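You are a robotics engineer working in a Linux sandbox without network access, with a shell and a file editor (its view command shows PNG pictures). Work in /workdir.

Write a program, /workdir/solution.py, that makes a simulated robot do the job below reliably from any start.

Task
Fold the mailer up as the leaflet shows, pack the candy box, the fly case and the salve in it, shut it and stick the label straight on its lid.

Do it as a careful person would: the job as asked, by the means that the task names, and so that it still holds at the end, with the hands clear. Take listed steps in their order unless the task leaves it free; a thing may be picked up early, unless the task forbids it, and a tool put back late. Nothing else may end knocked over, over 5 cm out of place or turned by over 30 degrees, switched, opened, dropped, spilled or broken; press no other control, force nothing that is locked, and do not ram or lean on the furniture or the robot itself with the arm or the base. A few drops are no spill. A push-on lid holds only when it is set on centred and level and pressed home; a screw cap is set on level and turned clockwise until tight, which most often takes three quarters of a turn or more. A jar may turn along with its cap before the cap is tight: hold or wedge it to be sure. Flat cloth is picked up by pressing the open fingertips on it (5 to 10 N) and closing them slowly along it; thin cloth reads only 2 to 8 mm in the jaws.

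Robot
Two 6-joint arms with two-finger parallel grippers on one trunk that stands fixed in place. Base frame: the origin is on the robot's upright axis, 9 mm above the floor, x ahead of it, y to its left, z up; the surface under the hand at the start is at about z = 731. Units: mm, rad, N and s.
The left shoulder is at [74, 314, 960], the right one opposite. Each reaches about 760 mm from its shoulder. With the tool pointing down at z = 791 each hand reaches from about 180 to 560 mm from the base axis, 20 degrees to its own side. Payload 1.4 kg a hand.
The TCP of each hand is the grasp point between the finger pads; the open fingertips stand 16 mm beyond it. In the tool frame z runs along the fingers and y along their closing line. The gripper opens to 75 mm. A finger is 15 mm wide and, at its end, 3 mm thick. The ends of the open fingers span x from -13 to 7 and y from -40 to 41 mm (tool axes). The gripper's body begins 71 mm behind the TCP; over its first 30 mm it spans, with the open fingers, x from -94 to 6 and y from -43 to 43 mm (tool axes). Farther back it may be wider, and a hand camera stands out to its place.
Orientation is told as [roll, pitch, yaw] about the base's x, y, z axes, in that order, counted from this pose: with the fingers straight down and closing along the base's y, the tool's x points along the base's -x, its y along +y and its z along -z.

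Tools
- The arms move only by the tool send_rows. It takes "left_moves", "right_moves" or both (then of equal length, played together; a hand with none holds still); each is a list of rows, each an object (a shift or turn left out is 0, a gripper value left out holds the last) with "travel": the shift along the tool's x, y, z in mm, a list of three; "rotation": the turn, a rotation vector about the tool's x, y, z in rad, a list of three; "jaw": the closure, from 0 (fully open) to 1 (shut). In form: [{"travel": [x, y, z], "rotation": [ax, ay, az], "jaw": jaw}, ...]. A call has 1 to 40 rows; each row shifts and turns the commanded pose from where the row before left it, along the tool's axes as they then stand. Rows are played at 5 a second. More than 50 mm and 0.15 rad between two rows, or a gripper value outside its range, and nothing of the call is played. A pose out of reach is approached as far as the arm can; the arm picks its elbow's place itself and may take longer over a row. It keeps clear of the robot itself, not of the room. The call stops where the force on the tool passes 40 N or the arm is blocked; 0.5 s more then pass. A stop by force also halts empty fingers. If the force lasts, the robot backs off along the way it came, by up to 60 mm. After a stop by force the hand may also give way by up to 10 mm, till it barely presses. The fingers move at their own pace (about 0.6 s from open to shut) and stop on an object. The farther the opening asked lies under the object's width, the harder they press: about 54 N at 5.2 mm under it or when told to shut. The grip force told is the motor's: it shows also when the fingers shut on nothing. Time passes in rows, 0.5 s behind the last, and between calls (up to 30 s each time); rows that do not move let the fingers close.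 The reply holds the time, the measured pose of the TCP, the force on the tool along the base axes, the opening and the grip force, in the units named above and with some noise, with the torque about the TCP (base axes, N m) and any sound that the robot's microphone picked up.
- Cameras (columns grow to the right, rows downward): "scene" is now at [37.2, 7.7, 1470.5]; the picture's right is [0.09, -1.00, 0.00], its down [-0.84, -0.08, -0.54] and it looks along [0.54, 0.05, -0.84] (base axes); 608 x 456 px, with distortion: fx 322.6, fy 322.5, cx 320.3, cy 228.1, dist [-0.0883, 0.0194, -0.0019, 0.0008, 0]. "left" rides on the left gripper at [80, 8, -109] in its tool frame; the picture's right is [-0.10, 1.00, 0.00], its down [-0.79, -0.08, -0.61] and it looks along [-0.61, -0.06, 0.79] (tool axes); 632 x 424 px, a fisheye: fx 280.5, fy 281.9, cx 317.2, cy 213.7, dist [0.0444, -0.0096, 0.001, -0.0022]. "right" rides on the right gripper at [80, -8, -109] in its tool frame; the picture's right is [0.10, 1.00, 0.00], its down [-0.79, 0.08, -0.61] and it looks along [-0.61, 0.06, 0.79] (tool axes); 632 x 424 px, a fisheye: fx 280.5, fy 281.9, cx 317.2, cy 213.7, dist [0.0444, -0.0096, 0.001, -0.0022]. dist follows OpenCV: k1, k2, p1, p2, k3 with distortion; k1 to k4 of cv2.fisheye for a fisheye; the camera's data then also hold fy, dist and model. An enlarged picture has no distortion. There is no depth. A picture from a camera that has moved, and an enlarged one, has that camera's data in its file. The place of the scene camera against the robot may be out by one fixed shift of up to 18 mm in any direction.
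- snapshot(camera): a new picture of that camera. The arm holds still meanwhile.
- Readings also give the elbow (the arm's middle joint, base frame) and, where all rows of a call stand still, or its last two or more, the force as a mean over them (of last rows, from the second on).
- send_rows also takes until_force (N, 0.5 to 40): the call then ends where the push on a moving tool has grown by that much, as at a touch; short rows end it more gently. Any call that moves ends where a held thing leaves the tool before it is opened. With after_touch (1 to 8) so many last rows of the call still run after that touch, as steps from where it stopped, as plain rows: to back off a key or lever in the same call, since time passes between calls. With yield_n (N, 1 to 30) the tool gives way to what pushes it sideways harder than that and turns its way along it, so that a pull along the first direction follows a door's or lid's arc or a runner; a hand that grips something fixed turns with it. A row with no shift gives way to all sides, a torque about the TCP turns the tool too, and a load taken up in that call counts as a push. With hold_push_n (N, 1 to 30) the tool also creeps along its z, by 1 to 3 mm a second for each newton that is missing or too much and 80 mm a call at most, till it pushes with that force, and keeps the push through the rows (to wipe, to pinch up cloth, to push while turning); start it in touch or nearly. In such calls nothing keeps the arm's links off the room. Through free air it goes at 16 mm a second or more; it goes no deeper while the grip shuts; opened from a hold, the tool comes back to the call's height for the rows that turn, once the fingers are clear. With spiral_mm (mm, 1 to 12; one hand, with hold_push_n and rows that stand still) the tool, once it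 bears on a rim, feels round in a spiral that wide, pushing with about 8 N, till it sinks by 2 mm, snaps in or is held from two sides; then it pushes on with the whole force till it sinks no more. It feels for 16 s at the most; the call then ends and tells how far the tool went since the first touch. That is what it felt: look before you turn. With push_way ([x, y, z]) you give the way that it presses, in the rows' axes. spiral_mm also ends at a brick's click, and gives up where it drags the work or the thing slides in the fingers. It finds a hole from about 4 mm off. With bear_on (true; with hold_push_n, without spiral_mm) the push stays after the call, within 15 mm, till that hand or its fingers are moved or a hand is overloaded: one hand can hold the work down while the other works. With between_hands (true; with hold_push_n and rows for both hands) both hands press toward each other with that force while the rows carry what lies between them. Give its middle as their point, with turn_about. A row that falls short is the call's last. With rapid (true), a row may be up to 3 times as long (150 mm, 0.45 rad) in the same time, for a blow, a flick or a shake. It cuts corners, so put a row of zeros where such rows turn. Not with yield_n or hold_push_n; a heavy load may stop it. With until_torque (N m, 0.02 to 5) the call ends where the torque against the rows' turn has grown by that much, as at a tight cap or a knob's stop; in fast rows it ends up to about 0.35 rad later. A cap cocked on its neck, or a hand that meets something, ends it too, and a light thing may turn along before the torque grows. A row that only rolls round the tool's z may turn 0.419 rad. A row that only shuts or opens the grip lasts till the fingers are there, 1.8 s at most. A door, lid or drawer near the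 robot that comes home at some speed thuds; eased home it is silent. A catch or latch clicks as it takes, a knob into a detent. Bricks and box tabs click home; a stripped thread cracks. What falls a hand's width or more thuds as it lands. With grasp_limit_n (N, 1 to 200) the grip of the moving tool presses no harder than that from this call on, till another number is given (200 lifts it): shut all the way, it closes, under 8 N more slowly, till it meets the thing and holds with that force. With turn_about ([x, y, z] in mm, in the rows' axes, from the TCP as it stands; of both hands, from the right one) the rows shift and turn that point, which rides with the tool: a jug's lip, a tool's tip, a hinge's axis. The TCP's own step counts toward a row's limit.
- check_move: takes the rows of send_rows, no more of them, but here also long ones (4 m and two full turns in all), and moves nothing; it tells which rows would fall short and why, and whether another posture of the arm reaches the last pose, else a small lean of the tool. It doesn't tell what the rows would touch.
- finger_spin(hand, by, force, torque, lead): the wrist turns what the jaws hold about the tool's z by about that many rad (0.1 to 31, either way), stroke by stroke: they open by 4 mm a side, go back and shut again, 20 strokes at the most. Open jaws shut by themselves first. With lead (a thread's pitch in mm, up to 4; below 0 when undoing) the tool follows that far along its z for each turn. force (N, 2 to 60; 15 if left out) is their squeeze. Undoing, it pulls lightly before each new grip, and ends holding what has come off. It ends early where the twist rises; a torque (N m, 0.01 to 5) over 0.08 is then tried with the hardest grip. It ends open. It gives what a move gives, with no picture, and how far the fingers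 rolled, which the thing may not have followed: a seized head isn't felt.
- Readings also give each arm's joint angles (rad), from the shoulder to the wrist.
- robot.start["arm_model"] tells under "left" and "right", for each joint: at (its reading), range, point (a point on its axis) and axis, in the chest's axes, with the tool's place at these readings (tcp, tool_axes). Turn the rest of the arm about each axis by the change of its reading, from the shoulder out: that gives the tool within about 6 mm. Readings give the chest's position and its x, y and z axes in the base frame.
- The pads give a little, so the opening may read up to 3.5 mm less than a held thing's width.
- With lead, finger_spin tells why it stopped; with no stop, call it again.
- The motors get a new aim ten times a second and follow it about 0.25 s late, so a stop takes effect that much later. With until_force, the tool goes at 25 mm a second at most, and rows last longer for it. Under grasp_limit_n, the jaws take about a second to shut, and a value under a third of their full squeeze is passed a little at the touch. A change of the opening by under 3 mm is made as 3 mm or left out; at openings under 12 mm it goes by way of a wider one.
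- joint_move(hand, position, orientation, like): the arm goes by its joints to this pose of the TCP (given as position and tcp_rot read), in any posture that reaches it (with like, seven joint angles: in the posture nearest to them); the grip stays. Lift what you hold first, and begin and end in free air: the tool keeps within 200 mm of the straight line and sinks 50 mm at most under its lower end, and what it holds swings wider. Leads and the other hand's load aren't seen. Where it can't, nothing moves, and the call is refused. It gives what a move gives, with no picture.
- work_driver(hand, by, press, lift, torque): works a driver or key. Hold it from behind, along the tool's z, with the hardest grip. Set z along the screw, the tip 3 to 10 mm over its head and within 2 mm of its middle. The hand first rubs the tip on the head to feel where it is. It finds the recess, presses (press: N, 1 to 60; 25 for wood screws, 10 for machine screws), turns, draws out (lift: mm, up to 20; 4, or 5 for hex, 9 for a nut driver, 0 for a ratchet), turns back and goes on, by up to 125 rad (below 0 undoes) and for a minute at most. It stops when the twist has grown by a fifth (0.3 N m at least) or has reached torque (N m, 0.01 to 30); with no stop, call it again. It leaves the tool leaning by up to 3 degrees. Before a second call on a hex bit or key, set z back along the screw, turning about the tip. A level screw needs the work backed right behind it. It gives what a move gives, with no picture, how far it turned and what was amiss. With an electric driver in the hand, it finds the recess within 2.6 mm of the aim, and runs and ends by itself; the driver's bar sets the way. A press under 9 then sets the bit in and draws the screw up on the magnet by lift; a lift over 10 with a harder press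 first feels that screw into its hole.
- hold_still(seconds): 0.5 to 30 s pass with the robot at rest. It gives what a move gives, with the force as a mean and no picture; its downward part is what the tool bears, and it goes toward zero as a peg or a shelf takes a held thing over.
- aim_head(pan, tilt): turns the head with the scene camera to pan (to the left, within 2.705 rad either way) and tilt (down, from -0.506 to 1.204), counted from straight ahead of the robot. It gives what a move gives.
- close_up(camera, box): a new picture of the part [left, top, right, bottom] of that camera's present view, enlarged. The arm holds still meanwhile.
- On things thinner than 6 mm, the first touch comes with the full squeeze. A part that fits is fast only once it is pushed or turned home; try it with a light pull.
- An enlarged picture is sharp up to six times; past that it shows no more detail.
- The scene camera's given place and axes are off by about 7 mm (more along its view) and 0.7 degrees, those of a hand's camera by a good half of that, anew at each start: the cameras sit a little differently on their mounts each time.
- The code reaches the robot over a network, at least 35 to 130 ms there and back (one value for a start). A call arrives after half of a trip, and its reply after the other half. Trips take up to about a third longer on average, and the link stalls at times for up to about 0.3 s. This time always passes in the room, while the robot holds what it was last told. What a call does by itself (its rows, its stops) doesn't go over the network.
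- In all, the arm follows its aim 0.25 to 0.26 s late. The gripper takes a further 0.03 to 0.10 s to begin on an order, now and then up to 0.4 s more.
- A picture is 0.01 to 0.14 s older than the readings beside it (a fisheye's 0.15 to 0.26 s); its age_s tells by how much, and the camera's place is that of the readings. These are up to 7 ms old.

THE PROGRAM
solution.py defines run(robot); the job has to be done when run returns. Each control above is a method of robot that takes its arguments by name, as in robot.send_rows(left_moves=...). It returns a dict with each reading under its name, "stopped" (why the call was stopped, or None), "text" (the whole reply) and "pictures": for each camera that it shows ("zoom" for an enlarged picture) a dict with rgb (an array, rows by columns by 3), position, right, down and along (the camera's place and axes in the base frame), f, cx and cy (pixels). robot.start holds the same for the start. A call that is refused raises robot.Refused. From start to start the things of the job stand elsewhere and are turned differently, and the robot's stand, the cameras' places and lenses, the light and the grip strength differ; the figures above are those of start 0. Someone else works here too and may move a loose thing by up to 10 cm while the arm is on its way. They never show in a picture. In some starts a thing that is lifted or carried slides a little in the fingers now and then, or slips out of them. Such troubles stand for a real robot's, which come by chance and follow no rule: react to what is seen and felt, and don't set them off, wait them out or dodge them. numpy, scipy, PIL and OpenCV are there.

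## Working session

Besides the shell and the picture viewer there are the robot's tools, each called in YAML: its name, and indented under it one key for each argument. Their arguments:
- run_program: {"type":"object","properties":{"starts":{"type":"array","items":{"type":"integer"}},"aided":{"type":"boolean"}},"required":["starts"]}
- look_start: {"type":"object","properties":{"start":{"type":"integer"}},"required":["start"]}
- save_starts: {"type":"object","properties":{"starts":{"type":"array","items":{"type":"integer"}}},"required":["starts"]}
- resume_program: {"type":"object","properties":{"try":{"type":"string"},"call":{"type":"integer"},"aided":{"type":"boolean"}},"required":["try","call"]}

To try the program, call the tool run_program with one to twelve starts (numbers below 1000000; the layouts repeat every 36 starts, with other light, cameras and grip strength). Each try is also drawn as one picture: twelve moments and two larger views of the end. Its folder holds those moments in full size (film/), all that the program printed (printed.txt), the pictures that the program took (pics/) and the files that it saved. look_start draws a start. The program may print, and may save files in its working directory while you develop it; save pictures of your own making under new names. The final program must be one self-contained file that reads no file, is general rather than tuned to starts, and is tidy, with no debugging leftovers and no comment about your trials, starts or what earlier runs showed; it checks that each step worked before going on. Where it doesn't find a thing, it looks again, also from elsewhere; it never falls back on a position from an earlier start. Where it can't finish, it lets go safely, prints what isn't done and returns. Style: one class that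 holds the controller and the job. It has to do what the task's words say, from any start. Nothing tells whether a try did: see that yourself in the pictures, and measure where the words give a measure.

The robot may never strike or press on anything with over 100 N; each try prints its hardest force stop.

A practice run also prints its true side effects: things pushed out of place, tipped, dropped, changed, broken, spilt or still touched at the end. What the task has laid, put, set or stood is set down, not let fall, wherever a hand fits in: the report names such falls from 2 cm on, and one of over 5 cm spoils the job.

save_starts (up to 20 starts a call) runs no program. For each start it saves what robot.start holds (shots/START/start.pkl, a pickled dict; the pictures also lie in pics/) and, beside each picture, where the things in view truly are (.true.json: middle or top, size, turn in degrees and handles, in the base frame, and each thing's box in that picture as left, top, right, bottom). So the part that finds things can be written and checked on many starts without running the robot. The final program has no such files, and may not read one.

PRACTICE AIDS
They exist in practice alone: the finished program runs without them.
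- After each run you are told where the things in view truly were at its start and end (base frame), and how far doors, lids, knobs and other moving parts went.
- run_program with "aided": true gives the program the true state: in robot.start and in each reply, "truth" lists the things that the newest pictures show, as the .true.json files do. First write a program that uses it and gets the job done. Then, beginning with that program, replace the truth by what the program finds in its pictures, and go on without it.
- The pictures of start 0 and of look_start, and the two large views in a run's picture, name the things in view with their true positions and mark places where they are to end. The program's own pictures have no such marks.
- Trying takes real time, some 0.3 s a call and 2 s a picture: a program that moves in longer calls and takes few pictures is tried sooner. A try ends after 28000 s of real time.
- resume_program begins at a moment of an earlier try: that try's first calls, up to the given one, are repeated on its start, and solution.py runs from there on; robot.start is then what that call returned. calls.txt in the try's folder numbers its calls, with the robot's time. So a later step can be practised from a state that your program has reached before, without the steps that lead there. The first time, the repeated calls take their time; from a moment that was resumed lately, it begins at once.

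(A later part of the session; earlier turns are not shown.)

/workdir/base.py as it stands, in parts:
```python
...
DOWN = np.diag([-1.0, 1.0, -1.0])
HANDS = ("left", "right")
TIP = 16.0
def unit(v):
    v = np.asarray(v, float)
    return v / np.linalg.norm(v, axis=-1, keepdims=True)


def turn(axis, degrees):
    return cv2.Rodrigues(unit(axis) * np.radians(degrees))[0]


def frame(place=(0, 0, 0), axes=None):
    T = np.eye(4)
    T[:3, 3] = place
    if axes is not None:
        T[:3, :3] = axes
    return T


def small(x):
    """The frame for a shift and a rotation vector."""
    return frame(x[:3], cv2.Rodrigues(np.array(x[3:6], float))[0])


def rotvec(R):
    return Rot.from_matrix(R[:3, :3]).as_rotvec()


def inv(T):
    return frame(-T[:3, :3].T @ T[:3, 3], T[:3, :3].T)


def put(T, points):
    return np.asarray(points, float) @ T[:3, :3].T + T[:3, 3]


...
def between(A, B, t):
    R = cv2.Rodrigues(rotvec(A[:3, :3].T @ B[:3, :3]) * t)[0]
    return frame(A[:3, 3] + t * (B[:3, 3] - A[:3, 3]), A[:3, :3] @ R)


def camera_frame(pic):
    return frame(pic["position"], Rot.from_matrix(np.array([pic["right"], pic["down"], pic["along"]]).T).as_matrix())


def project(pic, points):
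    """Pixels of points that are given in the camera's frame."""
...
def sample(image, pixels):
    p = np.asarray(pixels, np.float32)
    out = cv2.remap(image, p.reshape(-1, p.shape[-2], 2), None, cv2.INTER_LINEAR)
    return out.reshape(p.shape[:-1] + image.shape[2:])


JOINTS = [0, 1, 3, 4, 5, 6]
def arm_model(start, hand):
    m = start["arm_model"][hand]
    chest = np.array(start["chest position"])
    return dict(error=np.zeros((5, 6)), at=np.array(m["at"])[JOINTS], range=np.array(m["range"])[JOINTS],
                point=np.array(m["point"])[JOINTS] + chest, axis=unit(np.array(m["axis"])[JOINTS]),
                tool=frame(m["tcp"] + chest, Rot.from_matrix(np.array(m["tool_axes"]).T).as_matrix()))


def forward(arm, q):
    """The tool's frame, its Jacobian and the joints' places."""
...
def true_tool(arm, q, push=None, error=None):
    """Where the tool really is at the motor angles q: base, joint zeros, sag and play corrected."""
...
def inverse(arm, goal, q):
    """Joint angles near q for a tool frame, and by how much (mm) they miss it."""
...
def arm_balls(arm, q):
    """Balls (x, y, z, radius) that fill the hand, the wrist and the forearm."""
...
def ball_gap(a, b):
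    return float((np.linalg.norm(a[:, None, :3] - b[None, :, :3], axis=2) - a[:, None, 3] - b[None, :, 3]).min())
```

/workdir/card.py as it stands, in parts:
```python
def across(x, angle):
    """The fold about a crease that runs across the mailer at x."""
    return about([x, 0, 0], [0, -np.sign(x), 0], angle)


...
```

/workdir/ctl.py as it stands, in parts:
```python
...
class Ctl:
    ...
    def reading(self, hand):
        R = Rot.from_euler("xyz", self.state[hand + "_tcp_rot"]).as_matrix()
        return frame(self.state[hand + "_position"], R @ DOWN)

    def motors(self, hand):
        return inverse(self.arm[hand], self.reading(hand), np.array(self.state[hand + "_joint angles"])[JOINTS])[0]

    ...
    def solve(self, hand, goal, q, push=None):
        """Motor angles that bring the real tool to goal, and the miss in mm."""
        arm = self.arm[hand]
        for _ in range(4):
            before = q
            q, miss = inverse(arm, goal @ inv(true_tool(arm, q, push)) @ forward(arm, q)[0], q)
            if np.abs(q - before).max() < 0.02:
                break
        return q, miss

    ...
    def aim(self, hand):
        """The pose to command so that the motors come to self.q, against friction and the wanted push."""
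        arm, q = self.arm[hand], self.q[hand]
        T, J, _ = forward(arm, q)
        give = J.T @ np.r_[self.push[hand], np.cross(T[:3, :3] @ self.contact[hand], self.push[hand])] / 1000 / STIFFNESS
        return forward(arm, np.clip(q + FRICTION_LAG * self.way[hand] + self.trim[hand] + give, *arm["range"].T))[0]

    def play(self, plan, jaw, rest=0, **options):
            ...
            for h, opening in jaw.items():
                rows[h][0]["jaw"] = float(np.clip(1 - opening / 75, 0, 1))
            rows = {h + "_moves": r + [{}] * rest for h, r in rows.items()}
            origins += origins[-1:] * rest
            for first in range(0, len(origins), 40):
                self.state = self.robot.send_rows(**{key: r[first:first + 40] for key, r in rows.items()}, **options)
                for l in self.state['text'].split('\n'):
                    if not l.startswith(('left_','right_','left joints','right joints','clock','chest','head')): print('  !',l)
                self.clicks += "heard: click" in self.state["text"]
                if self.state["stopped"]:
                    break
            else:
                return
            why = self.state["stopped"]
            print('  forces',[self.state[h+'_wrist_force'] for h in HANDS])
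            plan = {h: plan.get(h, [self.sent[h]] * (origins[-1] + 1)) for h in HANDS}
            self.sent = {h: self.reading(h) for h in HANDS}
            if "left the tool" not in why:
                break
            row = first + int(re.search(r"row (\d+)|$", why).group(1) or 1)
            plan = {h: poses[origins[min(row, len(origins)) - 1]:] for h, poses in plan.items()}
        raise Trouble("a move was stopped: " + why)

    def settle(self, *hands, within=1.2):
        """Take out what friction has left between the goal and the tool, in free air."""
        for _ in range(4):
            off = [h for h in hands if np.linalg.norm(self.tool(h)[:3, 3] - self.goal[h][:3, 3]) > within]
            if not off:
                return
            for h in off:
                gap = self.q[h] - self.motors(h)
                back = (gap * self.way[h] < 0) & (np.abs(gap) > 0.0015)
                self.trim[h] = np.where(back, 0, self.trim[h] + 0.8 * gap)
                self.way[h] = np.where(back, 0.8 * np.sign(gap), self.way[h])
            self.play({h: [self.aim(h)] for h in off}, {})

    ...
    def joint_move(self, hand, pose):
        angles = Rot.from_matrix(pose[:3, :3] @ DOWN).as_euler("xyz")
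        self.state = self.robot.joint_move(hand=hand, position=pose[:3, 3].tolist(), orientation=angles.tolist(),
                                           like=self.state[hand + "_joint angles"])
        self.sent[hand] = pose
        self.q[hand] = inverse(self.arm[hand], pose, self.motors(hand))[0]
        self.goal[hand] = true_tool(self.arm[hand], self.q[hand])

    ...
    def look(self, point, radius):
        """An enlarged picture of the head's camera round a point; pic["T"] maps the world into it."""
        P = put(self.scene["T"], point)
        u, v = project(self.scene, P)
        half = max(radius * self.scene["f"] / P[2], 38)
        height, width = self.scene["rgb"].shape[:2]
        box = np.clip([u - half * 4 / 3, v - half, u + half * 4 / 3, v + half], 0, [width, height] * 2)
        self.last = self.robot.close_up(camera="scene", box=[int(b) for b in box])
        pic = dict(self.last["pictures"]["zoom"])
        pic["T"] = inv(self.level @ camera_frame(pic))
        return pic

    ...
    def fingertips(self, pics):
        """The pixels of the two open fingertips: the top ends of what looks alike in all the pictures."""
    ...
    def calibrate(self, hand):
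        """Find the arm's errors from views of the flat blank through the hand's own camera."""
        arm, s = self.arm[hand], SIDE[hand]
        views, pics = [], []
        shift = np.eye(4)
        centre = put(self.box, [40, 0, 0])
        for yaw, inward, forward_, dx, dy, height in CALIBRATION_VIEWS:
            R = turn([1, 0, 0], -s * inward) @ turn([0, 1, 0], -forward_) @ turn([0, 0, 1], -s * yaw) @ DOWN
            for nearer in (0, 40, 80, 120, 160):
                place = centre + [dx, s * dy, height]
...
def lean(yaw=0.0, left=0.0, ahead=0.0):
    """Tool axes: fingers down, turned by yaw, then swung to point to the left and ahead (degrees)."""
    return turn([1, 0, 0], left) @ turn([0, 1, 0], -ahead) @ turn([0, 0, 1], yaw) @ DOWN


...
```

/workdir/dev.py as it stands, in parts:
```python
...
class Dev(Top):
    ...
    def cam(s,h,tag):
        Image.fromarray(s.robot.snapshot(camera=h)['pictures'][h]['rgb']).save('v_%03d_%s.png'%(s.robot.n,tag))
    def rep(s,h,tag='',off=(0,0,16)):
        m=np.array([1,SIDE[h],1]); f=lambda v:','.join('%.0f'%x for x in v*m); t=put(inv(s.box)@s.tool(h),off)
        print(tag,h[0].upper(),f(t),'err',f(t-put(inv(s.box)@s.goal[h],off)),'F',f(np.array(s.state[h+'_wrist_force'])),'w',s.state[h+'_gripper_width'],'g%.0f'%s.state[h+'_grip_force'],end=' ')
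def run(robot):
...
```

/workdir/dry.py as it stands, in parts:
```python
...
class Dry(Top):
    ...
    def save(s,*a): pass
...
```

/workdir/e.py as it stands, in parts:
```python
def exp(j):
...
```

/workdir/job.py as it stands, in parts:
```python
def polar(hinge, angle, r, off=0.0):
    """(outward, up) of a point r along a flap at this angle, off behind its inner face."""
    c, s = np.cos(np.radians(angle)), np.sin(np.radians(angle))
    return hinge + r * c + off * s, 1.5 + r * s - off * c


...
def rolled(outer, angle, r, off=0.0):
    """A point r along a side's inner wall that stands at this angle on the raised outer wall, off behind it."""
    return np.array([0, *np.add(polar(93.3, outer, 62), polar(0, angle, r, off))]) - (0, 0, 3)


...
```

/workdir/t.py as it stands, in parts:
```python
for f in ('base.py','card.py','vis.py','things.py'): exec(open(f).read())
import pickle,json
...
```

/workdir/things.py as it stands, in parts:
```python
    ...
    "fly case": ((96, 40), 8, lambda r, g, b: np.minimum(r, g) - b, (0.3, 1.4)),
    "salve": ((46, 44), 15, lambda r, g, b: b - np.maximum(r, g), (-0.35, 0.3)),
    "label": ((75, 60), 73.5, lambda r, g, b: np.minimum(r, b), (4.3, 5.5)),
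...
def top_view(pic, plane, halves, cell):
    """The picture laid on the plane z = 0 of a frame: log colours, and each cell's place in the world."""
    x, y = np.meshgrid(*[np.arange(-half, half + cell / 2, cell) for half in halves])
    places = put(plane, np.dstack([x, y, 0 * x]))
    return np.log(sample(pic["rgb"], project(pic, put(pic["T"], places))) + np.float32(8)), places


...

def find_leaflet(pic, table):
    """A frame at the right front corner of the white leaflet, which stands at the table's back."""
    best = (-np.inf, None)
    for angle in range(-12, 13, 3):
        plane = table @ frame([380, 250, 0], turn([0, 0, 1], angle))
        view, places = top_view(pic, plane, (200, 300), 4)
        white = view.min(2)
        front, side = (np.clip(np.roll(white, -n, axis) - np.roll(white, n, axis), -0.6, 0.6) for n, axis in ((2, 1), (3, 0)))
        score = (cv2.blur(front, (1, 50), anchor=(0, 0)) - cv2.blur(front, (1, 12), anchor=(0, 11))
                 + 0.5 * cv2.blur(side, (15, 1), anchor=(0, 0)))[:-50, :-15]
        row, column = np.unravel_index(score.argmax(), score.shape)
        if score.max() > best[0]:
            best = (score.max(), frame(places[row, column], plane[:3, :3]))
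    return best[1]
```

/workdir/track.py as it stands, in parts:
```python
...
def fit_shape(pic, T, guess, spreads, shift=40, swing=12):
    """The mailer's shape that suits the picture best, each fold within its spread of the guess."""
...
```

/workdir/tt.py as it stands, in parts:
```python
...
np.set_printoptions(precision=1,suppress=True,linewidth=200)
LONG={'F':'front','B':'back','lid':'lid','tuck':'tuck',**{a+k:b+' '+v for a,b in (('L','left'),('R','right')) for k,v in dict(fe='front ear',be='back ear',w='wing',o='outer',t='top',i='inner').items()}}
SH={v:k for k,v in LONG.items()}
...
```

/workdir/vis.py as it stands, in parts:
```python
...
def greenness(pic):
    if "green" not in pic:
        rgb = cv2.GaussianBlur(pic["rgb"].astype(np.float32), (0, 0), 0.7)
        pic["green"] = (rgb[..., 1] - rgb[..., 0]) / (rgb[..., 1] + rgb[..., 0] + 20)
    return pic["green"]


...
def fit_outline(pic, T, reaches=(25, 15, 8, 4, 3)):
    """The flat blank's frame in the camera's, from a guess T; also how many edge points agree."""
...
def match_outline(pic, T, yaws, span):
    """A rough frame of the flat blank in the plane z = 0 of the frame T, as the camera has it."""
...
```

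View /workdir/a.png

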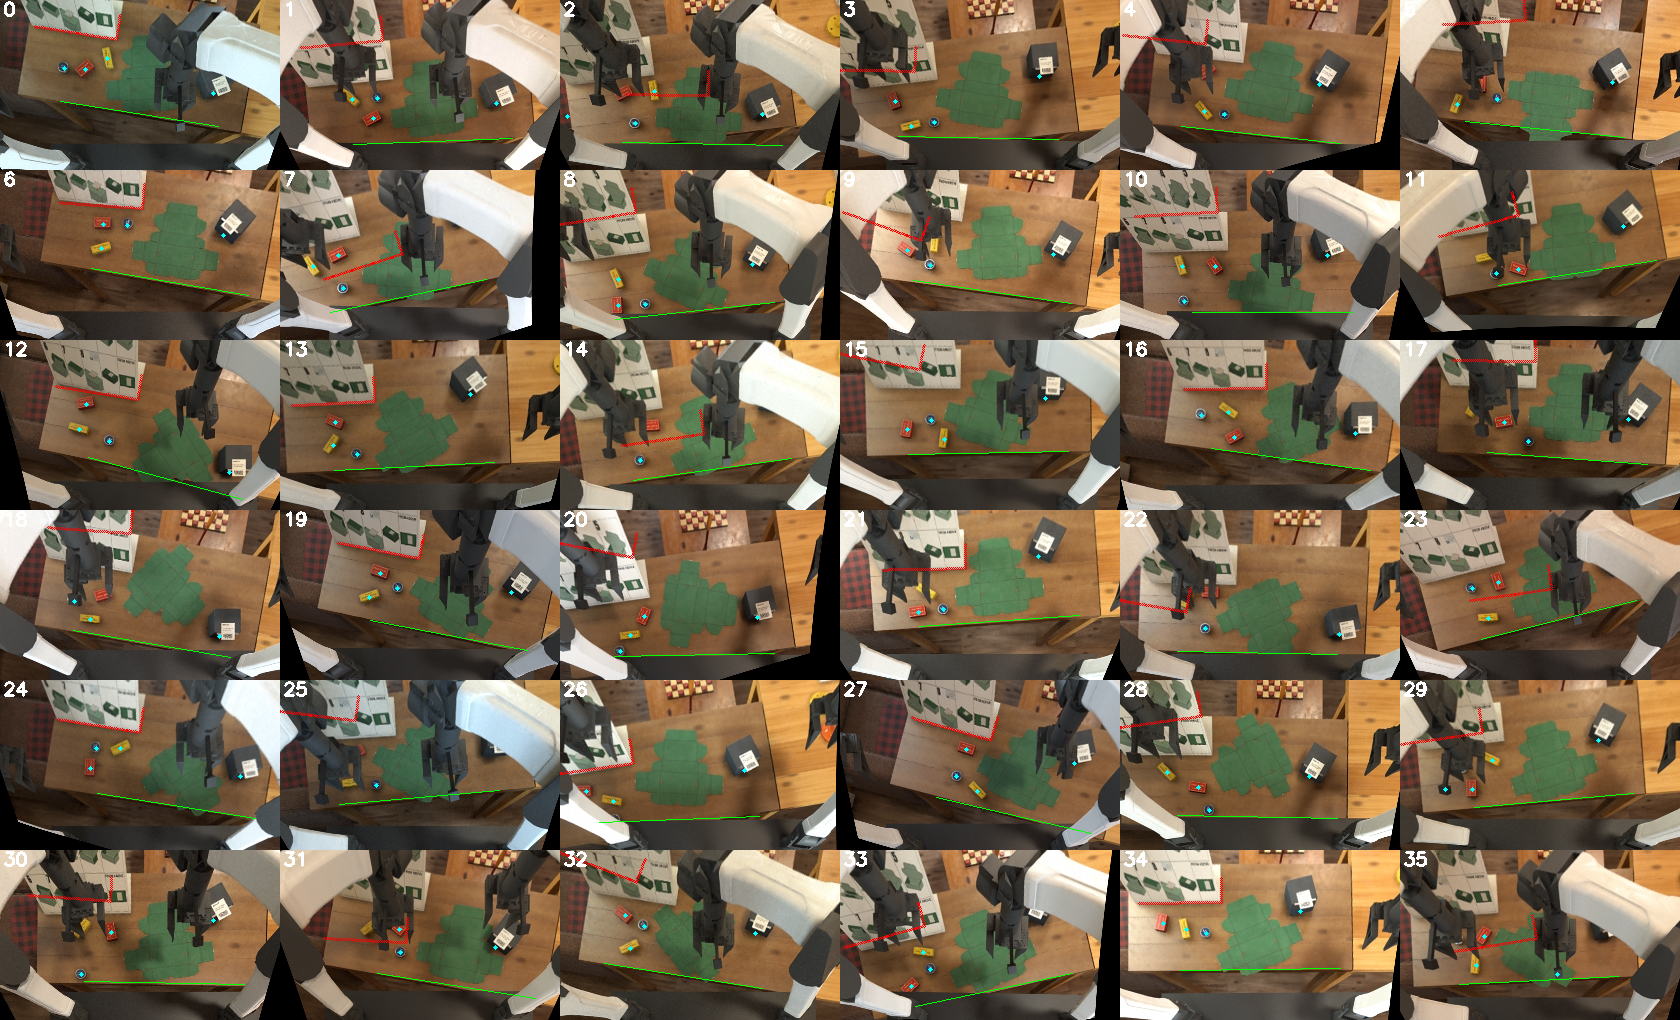

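```bash
cd /workdir && python3 - <<'EOF'
s=open('things.py').read()
i=s.index('def find_leaflet')
s=s[:i]+'''def find_leaflet(pic, table):
    """A frame at the right front corner of the white leaflet, which stands at the table's back."""
    wood = np.median(top_view(pic, table @ frame([150, 0, 0]), (140, 450), 8)[0], (0, 1))
    corner = np.full((56, 26), -1, np.float32)
    corner[6:, 6:] = 0.2
    corner[6:9, 6:] = corner[6:, 6:9] = 1
    best = (-np.inf, None)
    for angle in range(-12, 13, 3):
        plane = table @ frame([360, 250, 0], turn([0, 0, 1], angle))
        view, places = top_view(pic, plane, (180, 300), 4)
        r, g, b = np.moveaxis(view - wood, -1, 0)
        paper = np.clip((b - r) / 0.35, 0, 1) * np.clip((r + 0.3) / 0.25, 0, 1)
        _, score, _, (column, row) = cv2.minMaxLoc(cv2.matchTemplate(paper, corner, cv2.TM_CCORR))
        if score > best[0]:
            best = (score, frame(places[row + 6, column + 6], plane[:3, :3]))
    return best[1]
'''
s=s.replace("(-0.35, 0.3)","(-0.2, 0.4)")
open('things.py','w').write(s)
EOF
rm a.png; python3 t.py >/dev/null; python3 -c "
from PIL import Image
Image.open('a.png').resize((1260,765)).save('a.png')"
```

```text
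(no output)
```

View /workdir/a.png

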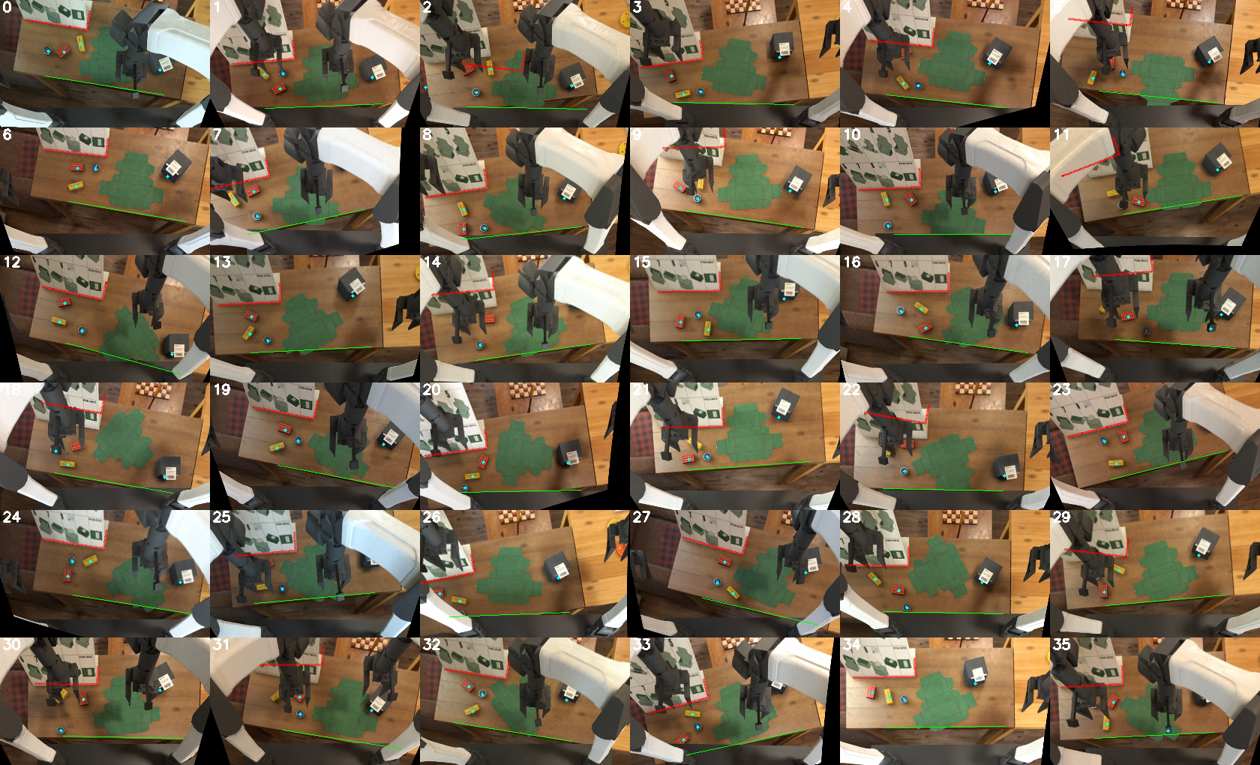

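```bash
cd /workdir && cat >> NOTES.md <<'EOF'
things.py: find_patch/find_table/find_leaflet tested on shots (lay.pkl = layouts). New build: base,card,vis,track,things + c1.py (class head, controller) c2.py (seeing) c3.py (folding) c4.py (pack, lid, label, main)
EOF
python3 - <<'EOF'
exec(open('base.py').read())
import pickle
L=pickle.load(open('lay.pkl','rb'))
for s in (5,9,14,17,18,22,31):
    E=L[s]['E']; L[s]['leaf']=E@frame([345,put(inv(E),L[s]['leaf'][:3,3])[1],0])
for s,p in ((2,(550,300)),(11,(640,105))):
    E=L[s]['E']; L[s]['leaf']=frame([*p,E[2,3]],E[:3,:3])
pickle.dump(L,open('lay.pkl','wb'))
EOF
cat > c1.py <<'EOF'
FRICTION_LAG = np.array([4.5, 13, 9, 10, 8, 8]) / 1000
STIFFNESS = np.array([80, 80, 80, 10, 10, 10.0])
ELBOW_UP = np.array([0, 0.8, 1.4, 0.9, 1.5, 0])
ERROR_SPREAD = np.array([[20, 20, 20, .02, .02, .03], [.01, .02, .02, .04, .04, .08], [0, .001, .002, .006, .006, 0],
                         [0, 0, 0, .004, .004, .002], [4, 4, 4, .01, .01, .01]])
SIDE = {"left": 1, "right": -1}
OTHER = {"left": "right", "right": "left"}
PARK = {h: frame([215, SIDE[h] * 400, 1000], DOWN) for h in HANDS}
UP = np.array([0, 0, 1.0])
END = (0, 0, TIP)
FLAT_END = (0, -3, TIP)
CORNER = (7, 0, TIP)
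FINGERTIPS = [[6.5, -39.3, TIP], [6.5, 39.3, TIP]]
# Views of the flat blank for a hand's camera: tilt and place.
VIEWS = [((0, 0, 0), (-50, 30, 170)), ((35, 20, 10), (-60, 100, 130)), ((10, 42, 0), (-60, 150, 125)),
         ((-15, 35, 25), (-130, 80, 125)), ((20, 0, 30), (-160, 0, 125)), ((45, 10, 5), (-60, -20, 125)),
         ((60, -8, -8), (-10, 130, 125)), ((90, 28, 0), (-30, 170, 125)), ((90, 10, 30), (-110, 60, 125)),
         ((130, 25, 15), (-20, 90, 140))]
MIDDLE = (38.6, 0, 0)
HOLD_TILT = (0, 17, 33)
CLAMP_TILT = (0, 0, 50)
# The roll of a side: the outer and the inner wall's angles, how far up the finger bears, the opening, the lean.
ROLL = [(60, 35, 38, 54, 15), (80, 45, 38, 54, 15), (92, 55, 40, 54, 15), (92, 80, 43, 54, 15), (92, 100, 45, 54, 15),
        (92, 120, 46, 48, 10), (91, 135, 46, 40, 5), (90, 150, 46, 30, 0)]


def lean(yaw=0.0, left=0.0, ahead=0.0):
    """Tool axes: fingers down, turned by yaw, then swung to point to the left and ahead (degrees)."""
    return turn([1, 0, 0], left) @ turn([0, 1, 0], -ahead) @ turn(UP, yaw) @ DOWN


def heading(T):
    return float(np.degrees(np.arctan2(T[1, 0], T[0, 0])))


def steps(a, b, step=15):
    return np.linspace(a, b, 2 + int(abs(b - a) / step))[1:]


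def polar(hinge, angle, r, off=0.0):
    """(outward, up) of a point r along a flap at this angle, off behind its inner face."""
    c, s = np.cos(np.radians(angle)), np.sin(np.radians(angle))
    return hinge + r * c + off * s, 1.5 + r * s - off * c


def rolled(outer, angle, r, off=0.0):
    """A point r along a side's inner wall that stands at this angle on the raised outer wall, off behind it."""
    return np.array([0, *np.add(polar(93.3, outer, 62), polar(0, angle, r, off))]) - (0, 0, 3)


def drawn_back(pose, distance):
    """The tool's frame, moved off half upward and half along the fingers."""
    return frame(distance * unit(UP - pose[:3, 2])) @ pose


class Packer:
    """Leads the two soft arms and does the job with them. A step that cannot be done raises RuntimeError."""

    def __init__(self, robot):
        self.robot = robot
        self.state = robot.start
        self.arm = {h: arm_model(robot.start, h) for h in HANDS}
        self.sent = {h: self.reading(h) for h in HANDS}
        self.goal = dict(self.sent)
        self.q = {h: self.motors(h) for h in HANDS}
        self.way = {h: np.zeros(6) for h in HANDS}
        self.trim = {h: np.zeros(6) for h in HANDS}
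        self.push = {h: np.zeros(3) for h in HANDS}
        self.adrift = True
        self.clicks = 0
        self.level = self.box = self.work = np.eye(4)
        self.scene = self.table = self.leaflet = self.feeder = None
        self.folds = dict.fromkeys(NAMES[1:], 0.0)
        self.locked = set()

    # The arms

    def reading(self, hand):
        R = Rot.from_euler("xyz", self.state[hand + "_tcp_rot"]).as_matrix()
        return frame(self.state[hand + "_position"], R @ DOWN)

    def motors(self, hand):
        return inverse(self.arm[hand], self.reading(hand), np.array(self.state[hand + "_joint angles"])[JOINTS])[0]

    def tool(self, hand):
        push = -np.array(self.state[hand + "_wrist_force"]) * self.push[hand].any()
        return true_tool(self.arm[hand], self.motors(hand), push)

    def opening(self, hand):
        return self.state[hand + "_gripper_width"]

    def solve(self, hand, goal, q, push=None):
        """Motor angles that bring the real tool to goal, and the miss in mm."""
        arm = self.arm[hand]
        for _ in range(4):
            before = q
            q, miss = inverse(arm, goal @ inv(true_tool(arm, q, push)) @ forward(arm, q)[0], q)
            if np.abs(q - before).max() < 0.02:
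                break
        return q, miss

    def move(self, paths, speed=150, jaw=None, push=None, rest=0, **options):
        """Lead the hands along their lists of frames, together. push: the forces (N, work frame) to end each leg with."""
        paths = {h: p if isinstance(p, list) else [p] for h, p in paths.items()}
        jaw, push = jaw or {}, push or {}
        legs = max([len(p) for p in paths.values()] + [1])
        for h in [*jaw, *push]:
            paths.setdefault(h, [self.goal[h]] * legs)
        forces = {h: np.broadcast_to(push.get(h, (0, 0, 0)), (legs, 3)) @ self.work[:3, :3].T for h in paths}
        plan = {h: [] for h in paths}
        for leg in range(legs):
            gaps = [inv(self.goal[h]) @ path[leg] for h, path in paths.items()]
            count = 1 + int(max(max(np.linalg.norm(D[:3, 3]) / (speed / 5),
                                    np.linalg.norm(rotvec(D)) / min(0.13, speed / 400)) for D in gaps))
            for h, path in paths.items():
                first, force = self.goal[h], self.push[h]
                for t in np.arange(1, count + 1) / count:
                    self.goal[h] = between(first, path[leg], t)
                    self.push[h] = force + t * (forces[h][leg] - force)
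                    q = self.solve(h, self.goal[h], self.q[h], self.push[h])[0]
                    self.way[h] = np.clip(self.way[h] + (q - self.q[h]) / 0.003, -1, 1)
                    self.trim[h] *= np.exp(-np.abs(q - self.q[h]) / 0.05)
                    self.q[h] = q
                    plan[h].append(self.aim(h))
        self.play(plan, jaw, rest, **options)

    def aim(self, hand):
        """The pose to command so that the motors come to self.q, against friction and the wanted push."""
        arm, q = self.arm[hand], self.q[hand]
        give = forward(arm, q)[1][:3].T @ self.push[hand] / 1000 / STIFFNESS
        return forward(arm, np.clip(q + FRICTION_LAG * self.way[hand] + self.trim[hand] + give, *arm["range"].T))[0]

    def play(self, plan, jaw, rest=0, **options):
        """Send the rows that lead through the planned poses; go on where something merely left the fingers."""
        for _ in range(6):
            rows, origins = {h: [] for h in plan}, []
            for index, poses in enumerate(zip(*plan.values())):
                gaps = [inv(self.sent[h]) @ T for h, T in zip(plan, poses)]
                parts = 1 + int(max(max(np.linalg.norm(D[:3, 3]) / 49, np.linalg.norm(rotvec(D)) / 0.148) for D in gaps))
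                origins += [index] * parts
                for h, T in zip(plan, poses):
                    for left in range(parts, 0, -1):
                        step = between(self.sent[h], T, 1 / left)
                        D, self.sent[h] = inv(self.sent[h]) @ step, step
                        rows[h].append({"travel": D[:3, 3].tolist(), "rotation": rotvec(D).tolist()})
            for h, opening in jaw.items():
                rows[h][0]["jaw"] = float(np.clip(1 - opening / 75, 0, 1))
            rows = {h + "_moves": r + [{}] * rest for h, r in rows.items()}
            origins += origins[-1:] * rest
            for first in range(0, len(origins), 40):
                self.state = self.robot.send_rows(**{key: r[first:first + 40] for key, r in rows.items()}, **options)
                self.clicks += "heard: click" in self.state["text"]
                if self.state["stopped"]:
                    break
            else:
                return
            why = self.state["stopped"]
            plan = {h: plan.get(h, [self.sent[h]] * (origins[-1] + 1)) for h in HANDS}
            self.sent = {h: self.reading(h) for h in HANDS}
            self.adrift = True
            if "left the tool" not in why:
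                break
            row = first + int(re.search(r"row (\d+)|$", why).group(1) or 1)
            plan = {h: poses[origins[min(row, len(origins)) - 1]:] for h, poses in plan.items()}
        raise RuntimeError("a move was stopped: " + why)

    def settle(self, hand):
        """Take out what friction has left between the goal and the tool, in free air."""
        for _ in range(4):
            if np.linalg.norm(self.tool(hand)[:3, 3] - self.goal[hand][:3, 3]) < 1.2:
                return
            gap = self.q[hand] - self.motors(hand)
            back = (gap * self.way[hand] < 0) & (np.abs(gap) > 0.0015)
            self.trim[hand] = np.where(back, 0, self.trim[hand] + 0.8 * gap)
            self.way[hand] = np.where(back, 0.8 * np.sign(gap), self.way[hand])
            self.play({hand: [self.aim(hand)]}, {})

    def anchor(self):
        """A stop leaves the commanded poses unknown; in free air, a move by the joints fixes them again."""
        for h in HANDS if self.adrift else ():
            pose = self.aim(h)
            angles = Rot.from_matrix(pose[:3, :3] @ DOWN).as_euler("xyz")
            self.state = self.robot.joint_move(hand=h, position=pose[:3, 3].tolist(), orientation=angles.tolist(),
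                                               like=self.state[h + "_joint angles"])
            self.sent[h] = pose
        self.adrift = False

    def wait(self, seconds):
        self.state = self.robot.hold_still(seconds=seconds)
        self.clicks += "heard: click" in self.state["text"]

    def withdraw(self, *hands):
        """Take the hands up from the work and out of the head's view."""
        away = [h for h in hands or HANDS if not np.allclose(self.goal[h], PARK[h], atol=0.01)]
        rise = {h: max(self.box[2, 3] + 120 - self.goal[h][2, 3], 0) for h in away}
        if away:
            self.move({h: [drawn_back(self.goal[h], rise[h]), PARK[h]] for h in away}, 220)

    def pose(self, hand, point, tilt=(0, 0, 0), tip=END):
        """The tool's frame with its point tip at a point of the work frame; tilt is yaw, inward and ahead.

        All three are written for the left hand and mirrored for the right."""
        s = SIDE[hand]
        return (self.work @ frame(np.multiply(point, [1, s, 1]), lean(-s * tilt[0], -s * tilt[1], tilt[2]))
                @ frame(np.multiply(tip, [-1, -s, -1])))

    def tip(self, hand, tip=END):
        mirror = [1, SIDE[hand], 1]
        return put(inv(self.work) @ self.tool(hand), np.multiply(tip, mirror)) * mirror

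    def go(self, hand, points, tilt=(0, 0, 0), tip=END, speed=120, push=(0, 0, 0), jaw=None, rest=0, **options):
        points = np.atleast_2d(points)
        poses = [self.pose(hand, p, t, tip) for p, t in zip(points, np.broadcast_to(tilt, points.shape))]
        self.move({hand: poses}, speed, None if jaw is None else {hand: jaw},
                  {hand: np.multiply(push, [1, SIDE[hand], 1])}, rest, **options)

    def come(self, hand, points, tilt=(0, 0, 0), tip=END, jaw=0):
        """Come in fast to the first point, and more slowly through the others."""
        self.go(hand, points[0], tilt, tip, 220, jaw=jaw)
        self.go(hand, points[1:], tilt, tip)

    def press(self, hand, x, y, tilt, force=20):
        """Pin the card to the table with the fingertips."""
        above = (x, y, 0) + 110 * unit(UP - lean(0, -tilt[1], tilt[2])[:, 2])
        self.come(hand, [above, (x, y, 30), (x, y, 7)], tilt)
        self.go(hand, [(x, y, 1.5)] * 3, tilt, speed=20, push=[(0, 0, -4), (0, 0, -force / 2), (0, 0, -force)])

    def hold(self, hand, force=20):
        self.press(hand, 15, 33, HOLD_TILT, force)

    def sweep(self, hand, place, angles, tilt, force=0.0, speed=70, rest=0):
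        """Lead the fingertips through place(angle) at tilt(angle), pushing along their way."""
        ahead = np.sign(angles[-1] - angles[0])
        pushes = [force * unit(place(a + ahead) - place(a)) for a in angles]
        self.go(hand, [place(a) for a in angles], [tilt(a) for a in angles], END, speed, pushes, rest=rest)

    def give(self, hand, way):
        """How many mm a newton pushes the tool back along this way of the work frame."""
        lever = forward(self.arm[hand], self.q[hand])[1][:3].T @ self.work[:3, :3] @ np.multiply(way, [1, SIDE[hand], 1])
        return float(np.sum(lever**2 / STIFFNESS)) / 1000

    def bend(self, hand, place, angles, tilt, force=3.0, most=9.0, way=None):
        """Lead the fingertips through place(angle) step by step, pushing as hard as it takes to keep up."""
        for angle in [*angles, angles[-1]]:
            along = unit(way(angle) if way else place(angle + 1) - place(angle))
            self.go(hand, place(angle), tilt(angle), END, 70, force * along)
            lag = (place(angle) - self.tip(hand)) @ along
            force = np.clip(force + 0.8 * lag / self.give(hand, along), 0, most)
EOF
sed -i 's/((35, 20, 10), (-60, 100, 130)), ((10, 42, 0)/((-35, 20, 10), (-60, 100, 130)), ((-10, 42, 0)/; s/((-15, 35, 25)/((15, 35, 25)/' c1.py
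cat > c3.py <<'EOF'

    # Folding the body

    def achieve(self, panel, least, expected, step, *arguments, tries=3):
        """Repeat a step, with a fresh look after each go, until a panel stands at this angle at least."""
        while self.angle(panel) < least:
            if not tries:
                raise RuntimeError(f"the mailer's {panel} stays at {self.angle(panel):.0f} degrees")
            tries -= 1
            self.attempt(expected, step, *arguments)

    def attempt(self, expected, step, *arguments):
        """Do a step, clear the hands and see what has come of it; expected holds the folds that it is to change."""
        self.work = self.box
        try:
            step(*arguments)
        except RuntimeError:
            self.move({}, jaw={h: min(self.opening(h) + 15, 75) for h in HANDS}, grasp_limit_n=200)
        self.withdraw()
        self.anchor()
        self.survey(expected)

    def angle(self, panel):
        """A panel's fold; for an inner wall, the sum of the two folds above the outer wall."""
        return self.folds[panel] + (self.folds[panel.replace("inner", "top")] if "inner" in panel else 0)

    def on_inner(self, hand, r, off=0.0):
        outer = self.folds[hand + " outer"]
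        return rolled(outer, outer + self.angle(hand + " inner"), r, off)

    def raise_inner(self, hand):
        """Lift a side's flat inner wall by rubbing up along its edge, then fold it over so that it stays upright."""
        hinge, length = 151.3, 62.2
        if self.folds["back"] > 50:
            self.hold(OTHER[hand])
        else:
            self.press(OTHER[hand], 0, 0, (60, 40, 5))
        self.go(hand, (-25, 220, 120), speed=220, jaw=0)
        if self.angle(hand + " inner") < 20:
            edge, angles = hinge + length, [10, 22, 36, 50]
            self.go(hand, [(-25, edge + 5, 25), (-25, edge + 4.5, 6)], tip=FLAT_END, speed=80)
            self.go(hand, (-25, edge + 3.5, -0.5), tip=FLAT_END, speed=20, push=(0, 0, -1))
            self.go(hand, (-25, edge, -0.5), tip=FLAT_END, speed=6, push=(0, -7, 0))
            self.go(hand, [(-25, *polar(hinge, a, length, 2)) for a in angles], tip=FLAT_END, speed=50, rest=8,
                    push=[(0, *np.subtract(polar(0, a, -6.5, -min(2.5, a / 6)), (0, 1.5))) for a in angles])
            self.go(hand, [(-25, *polar(hinge, 50, length + d, 2)) for d in (0, 20)], tip=FLAT_END, speed=60)
        angles = steps(70, 130)
        path = [(hinge + length + 8, 25), (hinge + length + 5, 5)]
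        path += [(y, max(z - 16, 5)) for y, z in (polar(hinge, a, length, 3) for a in (20, 35, 50, 65))]
        path += [polar(hinge, a, length - 13, 3) for a in angles]
        push = [(0, 0, 0)] * 3 + [(0, -1.25, 0)] * 3 + [2.5 * turn([1, 0, 0], a)[:, 2] for a in angles]
        self.go(hand, [(-10, y, z) for y, z in path], (0, 0, 24), FLAT_END, 70, push, rest=17)
        self.go(hand, (-25, 190, 100), (0, 0, 24))

    def crease_wall(self, end):
        """Pin the front (-1) or back (1) wall and tip the base up by the raised inner wall, to start that crease."""
        grip = self.on_inner("left", 34) + (-17, -2, 0)
        pin, first, most = ((80, 40, 5), -8, 55) if end < 0 else ((90, 40, 10), 50, 48)

        def place(a):
            return put(across(51.5 * end, -a), grip)

        def tilt(a):
            return 0, 0, first - end * a
        self.press("right", 72 * end, 0, pin)
        self.come("left", [grip + (-10, 20, 90), grip], tilt(0), jaw=55)
        self.go("left", grip, tilt(0), jaw=0, rest=3)
        self.sweep("left", place, steps(0, most, 8), tilt, 4, 60, 15)
        self.go("left", place(0.45 * most), tilt(0.45 * most), speed=60)
        self.go("right", [(72 * end, 0, 4), (55 * end, 10, 70)], pin, speed=60)
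        self.go("left", [grip + 10 * UP, grip], [tilt(8), tilt(0)], speed=60)
        self.go("left", grip, tilt(0), jaw=50, rest=1)

    def bend_front(self):
        """Fold the front wall far over, so that it springs back to upright."""
        def wall(a):
            (x1, z1), (x2, z2), t = polar(51.5, a, 57.5, 8), polar(51.5, a, 44, 5), np.clip((a - 55) / 25, 0, 1)
            return (1 - t) * np.array([-x1, 62, max(z1 - 12, 9)]) + t * np.array([-x2, 62, z2])

        def way(a):
            return turn([0, 1, 0], max(a, 55))[:, 2]
        tilt = (90, 25, 15)
        self.press("left", 28, 0, (25, 25, 8))
        self.come("right", [(-115, 90, 100), (-120, 62, 30), (-118, 62, 9)], tilt)
        self.bend("right", wall, steps(20, 80), lambda a: tilt, way=way)
        self.bend("right", wall, steps(80, 152), lambda a: tilt, 5, 12, way)
        self.wait(8)
        self.go("right", [wall(a) for a in steps(150, 60)] + [(-95, 62, 100)], tilt)

    @staticmethod
    def behind_lid(a, x=228, y=55):
        return put(across(51.5, a), (x, y, -np.interp(a, [20, 120], [22, 6])))

    @staticmethod
    def lid_tilt(a):
        return 0, 45, np.interp(a, [20, 60, 140], [32, 28, 0])

    def reach_behind_lid(self, hand):
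        a = max(self.folds["back"] - 10, 15)
        place = self.behind_lid(a)
        self.come(hand, [(min(place[0], 60), 170, place[2] + 70), place + (0, 45, 40), place + (0, 45, 0), place], self.lid_tilt(a))
        return a

    def leave_lid(self, hand, a, down_to):
        self.sweep(hand, self.behind_lid, steps(a, down_to), self.lid_tilt, speed=110)
        self.go(hand, self.behind_lid(down_to) + (0, 110, 30), self.lid_tilt(down_to))

    def lift_back(self):
        """Fold the back wall up, with the lid for a lever."""
        self.press("left", 0, 20, (5, 8, 26))
        self.bend("right", self.behind_lid, steps(self.reach_behind_lid("right"), 81), self.lid_tilt, 1.5, 4)
        self.wait(3)
        self.leave_lid("right", 81, 36)

    def bend_back(self):
        """Fold the back wall far over; the last of it by a push on the wall itself, which spares the lid's crease."""
        grip, tilt, xs = self.on_inner("left", 34) + (-15, 0, 0), (0, 30, 5), np.array([190, 160, 130, 112, 100])
        self.come("left", [grip + (-25, 25, 90), grip], (0, 15, 20), jaw=50)
        self.go("left", grip, (0, 15, 20), jaw=0, rest=3)
        self.bend("right", self.behind_lid, steps(self.reach_behind_lid("right"), 136), self.lid_tilt, 1.5, 3)
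        self.go("right", [self.behind_lid(134, x, 50) for x in xs], tilt, speed=50, push=np.outer(-320 / (xs - 51.5), UP))
        self.bend("right", lambda a: self.behind_lid(a, 100, 50), [142, 152], lambda a: tilt, 7, 14, lambda a: (-0.3, 0, -1))
        self.wait(8)
        self.go("right", [self.behind_lid(134, x, 50) for x in (100, 130, 170, 228)], tilt, speed=80)
        self.leave_lid("right", 134, 78)
        self.go("left", grip, (0, 15, 20), jaw=50, rest=1)

    def fold_ear(self, hand, end):
        """Sweep the front (-1) or back (1) ear in, and far enough beyond for it to stay."""
        def arc(e):
            c, s = np.cos(np.radians(e)), np.sin(np.radians(e))
            return np.array([end * (53 - 37 * s + 5 * c), 90 + 37 * c + 10 * s, np.interp(e, [20, 70], [11, 20])])

        def tilt(e):
            if end > 0:
                return 120, np.interp(e, [0, 90], [35, 25]), np.interp(e, [0, 90], [27, 22])
            return 90, 32, np.interp(e, [50, 110], [20, 3])
        self.hold(OTHER[hand])
        self.come(hand, [(20, 170, 120), (72, 160, 75), (82, 128, 11)] if end > 0 else [(-95, 160, 110), (-75, 128, 11)], tilt(0))
        self.bend(hand, arc, [0, 20, 40, 60], tilt, 1, 5)
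        self.bend(hand, arc, steps(60, 152, 24), tilt, 1.5, 4)
        self.wait(4)
        self.go(hand, [(6, 75, 24), (-2, 110, 30), (0, 125, 75)] if end > 0 else [(-6, 75, 24), (0, 75, 80), (0, 135, 95)], tilt(150))

    def nudge_walls(self, hand):
        """Push the front and back walls upright again, as folding the ears leans them outward."""
        self.hold(OTHER[hand], 14)
        self.reach_behind_lid(hand)
        self.go(hand, [self.behind_lid(a, 236, 58) for a in (82, 95)], (0, 45, 24), speed=60, push=(-0.7, 0, 0), rest=3)
        self.leave_lid(hand, 95, 78)
        tilt = (90, 35, 20)
        self.go(hand, (-40, 160, 170), tilt)
        self.go(hand, [(-80, 80, 100), (-76, 72, 42)], tilt)
        self.go(hand, (-53, 72, 42), tilt, speed=40, push=(2, 0, 0), rest=3)
        self.go(hand, [(-72, 72, 42), (-80, 100, 130)], tilt)

    def pull_side(self, hand):
        """Pull the outer wall upright by the inner one and hold it there, so that it stays half up."""
        grip, outer = self.on_inner(hand, 38), self.folds[hand + " outer"]
        self.hold(OTHER[hand], 12)
        self.come(hand, [grip + (-30, 25, 90), grip], (0, 15, 20), jaw=50)
        self.go(hand, grip, (0, 15, 20), jaw=0, rest=3)
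        self.bend(hand, lambda a: rolled(a, min(75 + a / 3, 90), 38), steps(outer, 94, 20), lambda a: (0, max(15 - a / 3, 0), 22), 3, 5)
        self.wait(4)
        self.go(hand, rolled(55, 80, 38), (0, 10, 22))
        self.go(hand, rolled(55, 80, 38), (0, 10, 22), jaw=30)
        self.go(hand, rolled(55, 80, 80), (0, 15, 25))

    def roll_side(self, hand):
        """With the open jaws astride the side, roll its inner wall over the ears and squeeze the two walls together."""
        start = self.on_inner(hand, 40, 14)
        self.hold(OTHER[hand], 12)
        self.come(hand, [start + (0, 20, 55), start], (0, 15, 28), (0, -27, TIP), 54)
        for outer, inner, r, jaw, inward in ROLL:
            self.go(hand, rolled(outer, outer + inner, r, 4), (0, inward, 28), (0, -jaw / 2, TIP), 50, jaw=jaw)
        self.go(hand, (0, 89.5, 18), (0, 0, 28), speed=30, jaw=0, rest=12)
        self.go(hand, [(0, 85, 20), (0, 80, 45), (0, 90, 80), (0, 150, 110)], (0, 5, 28), speed=60, jaw=75)

    def crease_top(self, hand):
        """Push the arched side upright by its ridge and press the ridge flat, which starts its second crease."""
        def ridge(outer, r=63):
            return np.array([0, *polar(93.3, outer + 4, r)]) - 1.5 * UP
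        outer = self.folds[hand + " outer"]
        self.hold(OTHER[hand], 12)
        self.come(hand, [ridge(outer - 5, 140), ridge(outer, 75)], (90, 35, 20))
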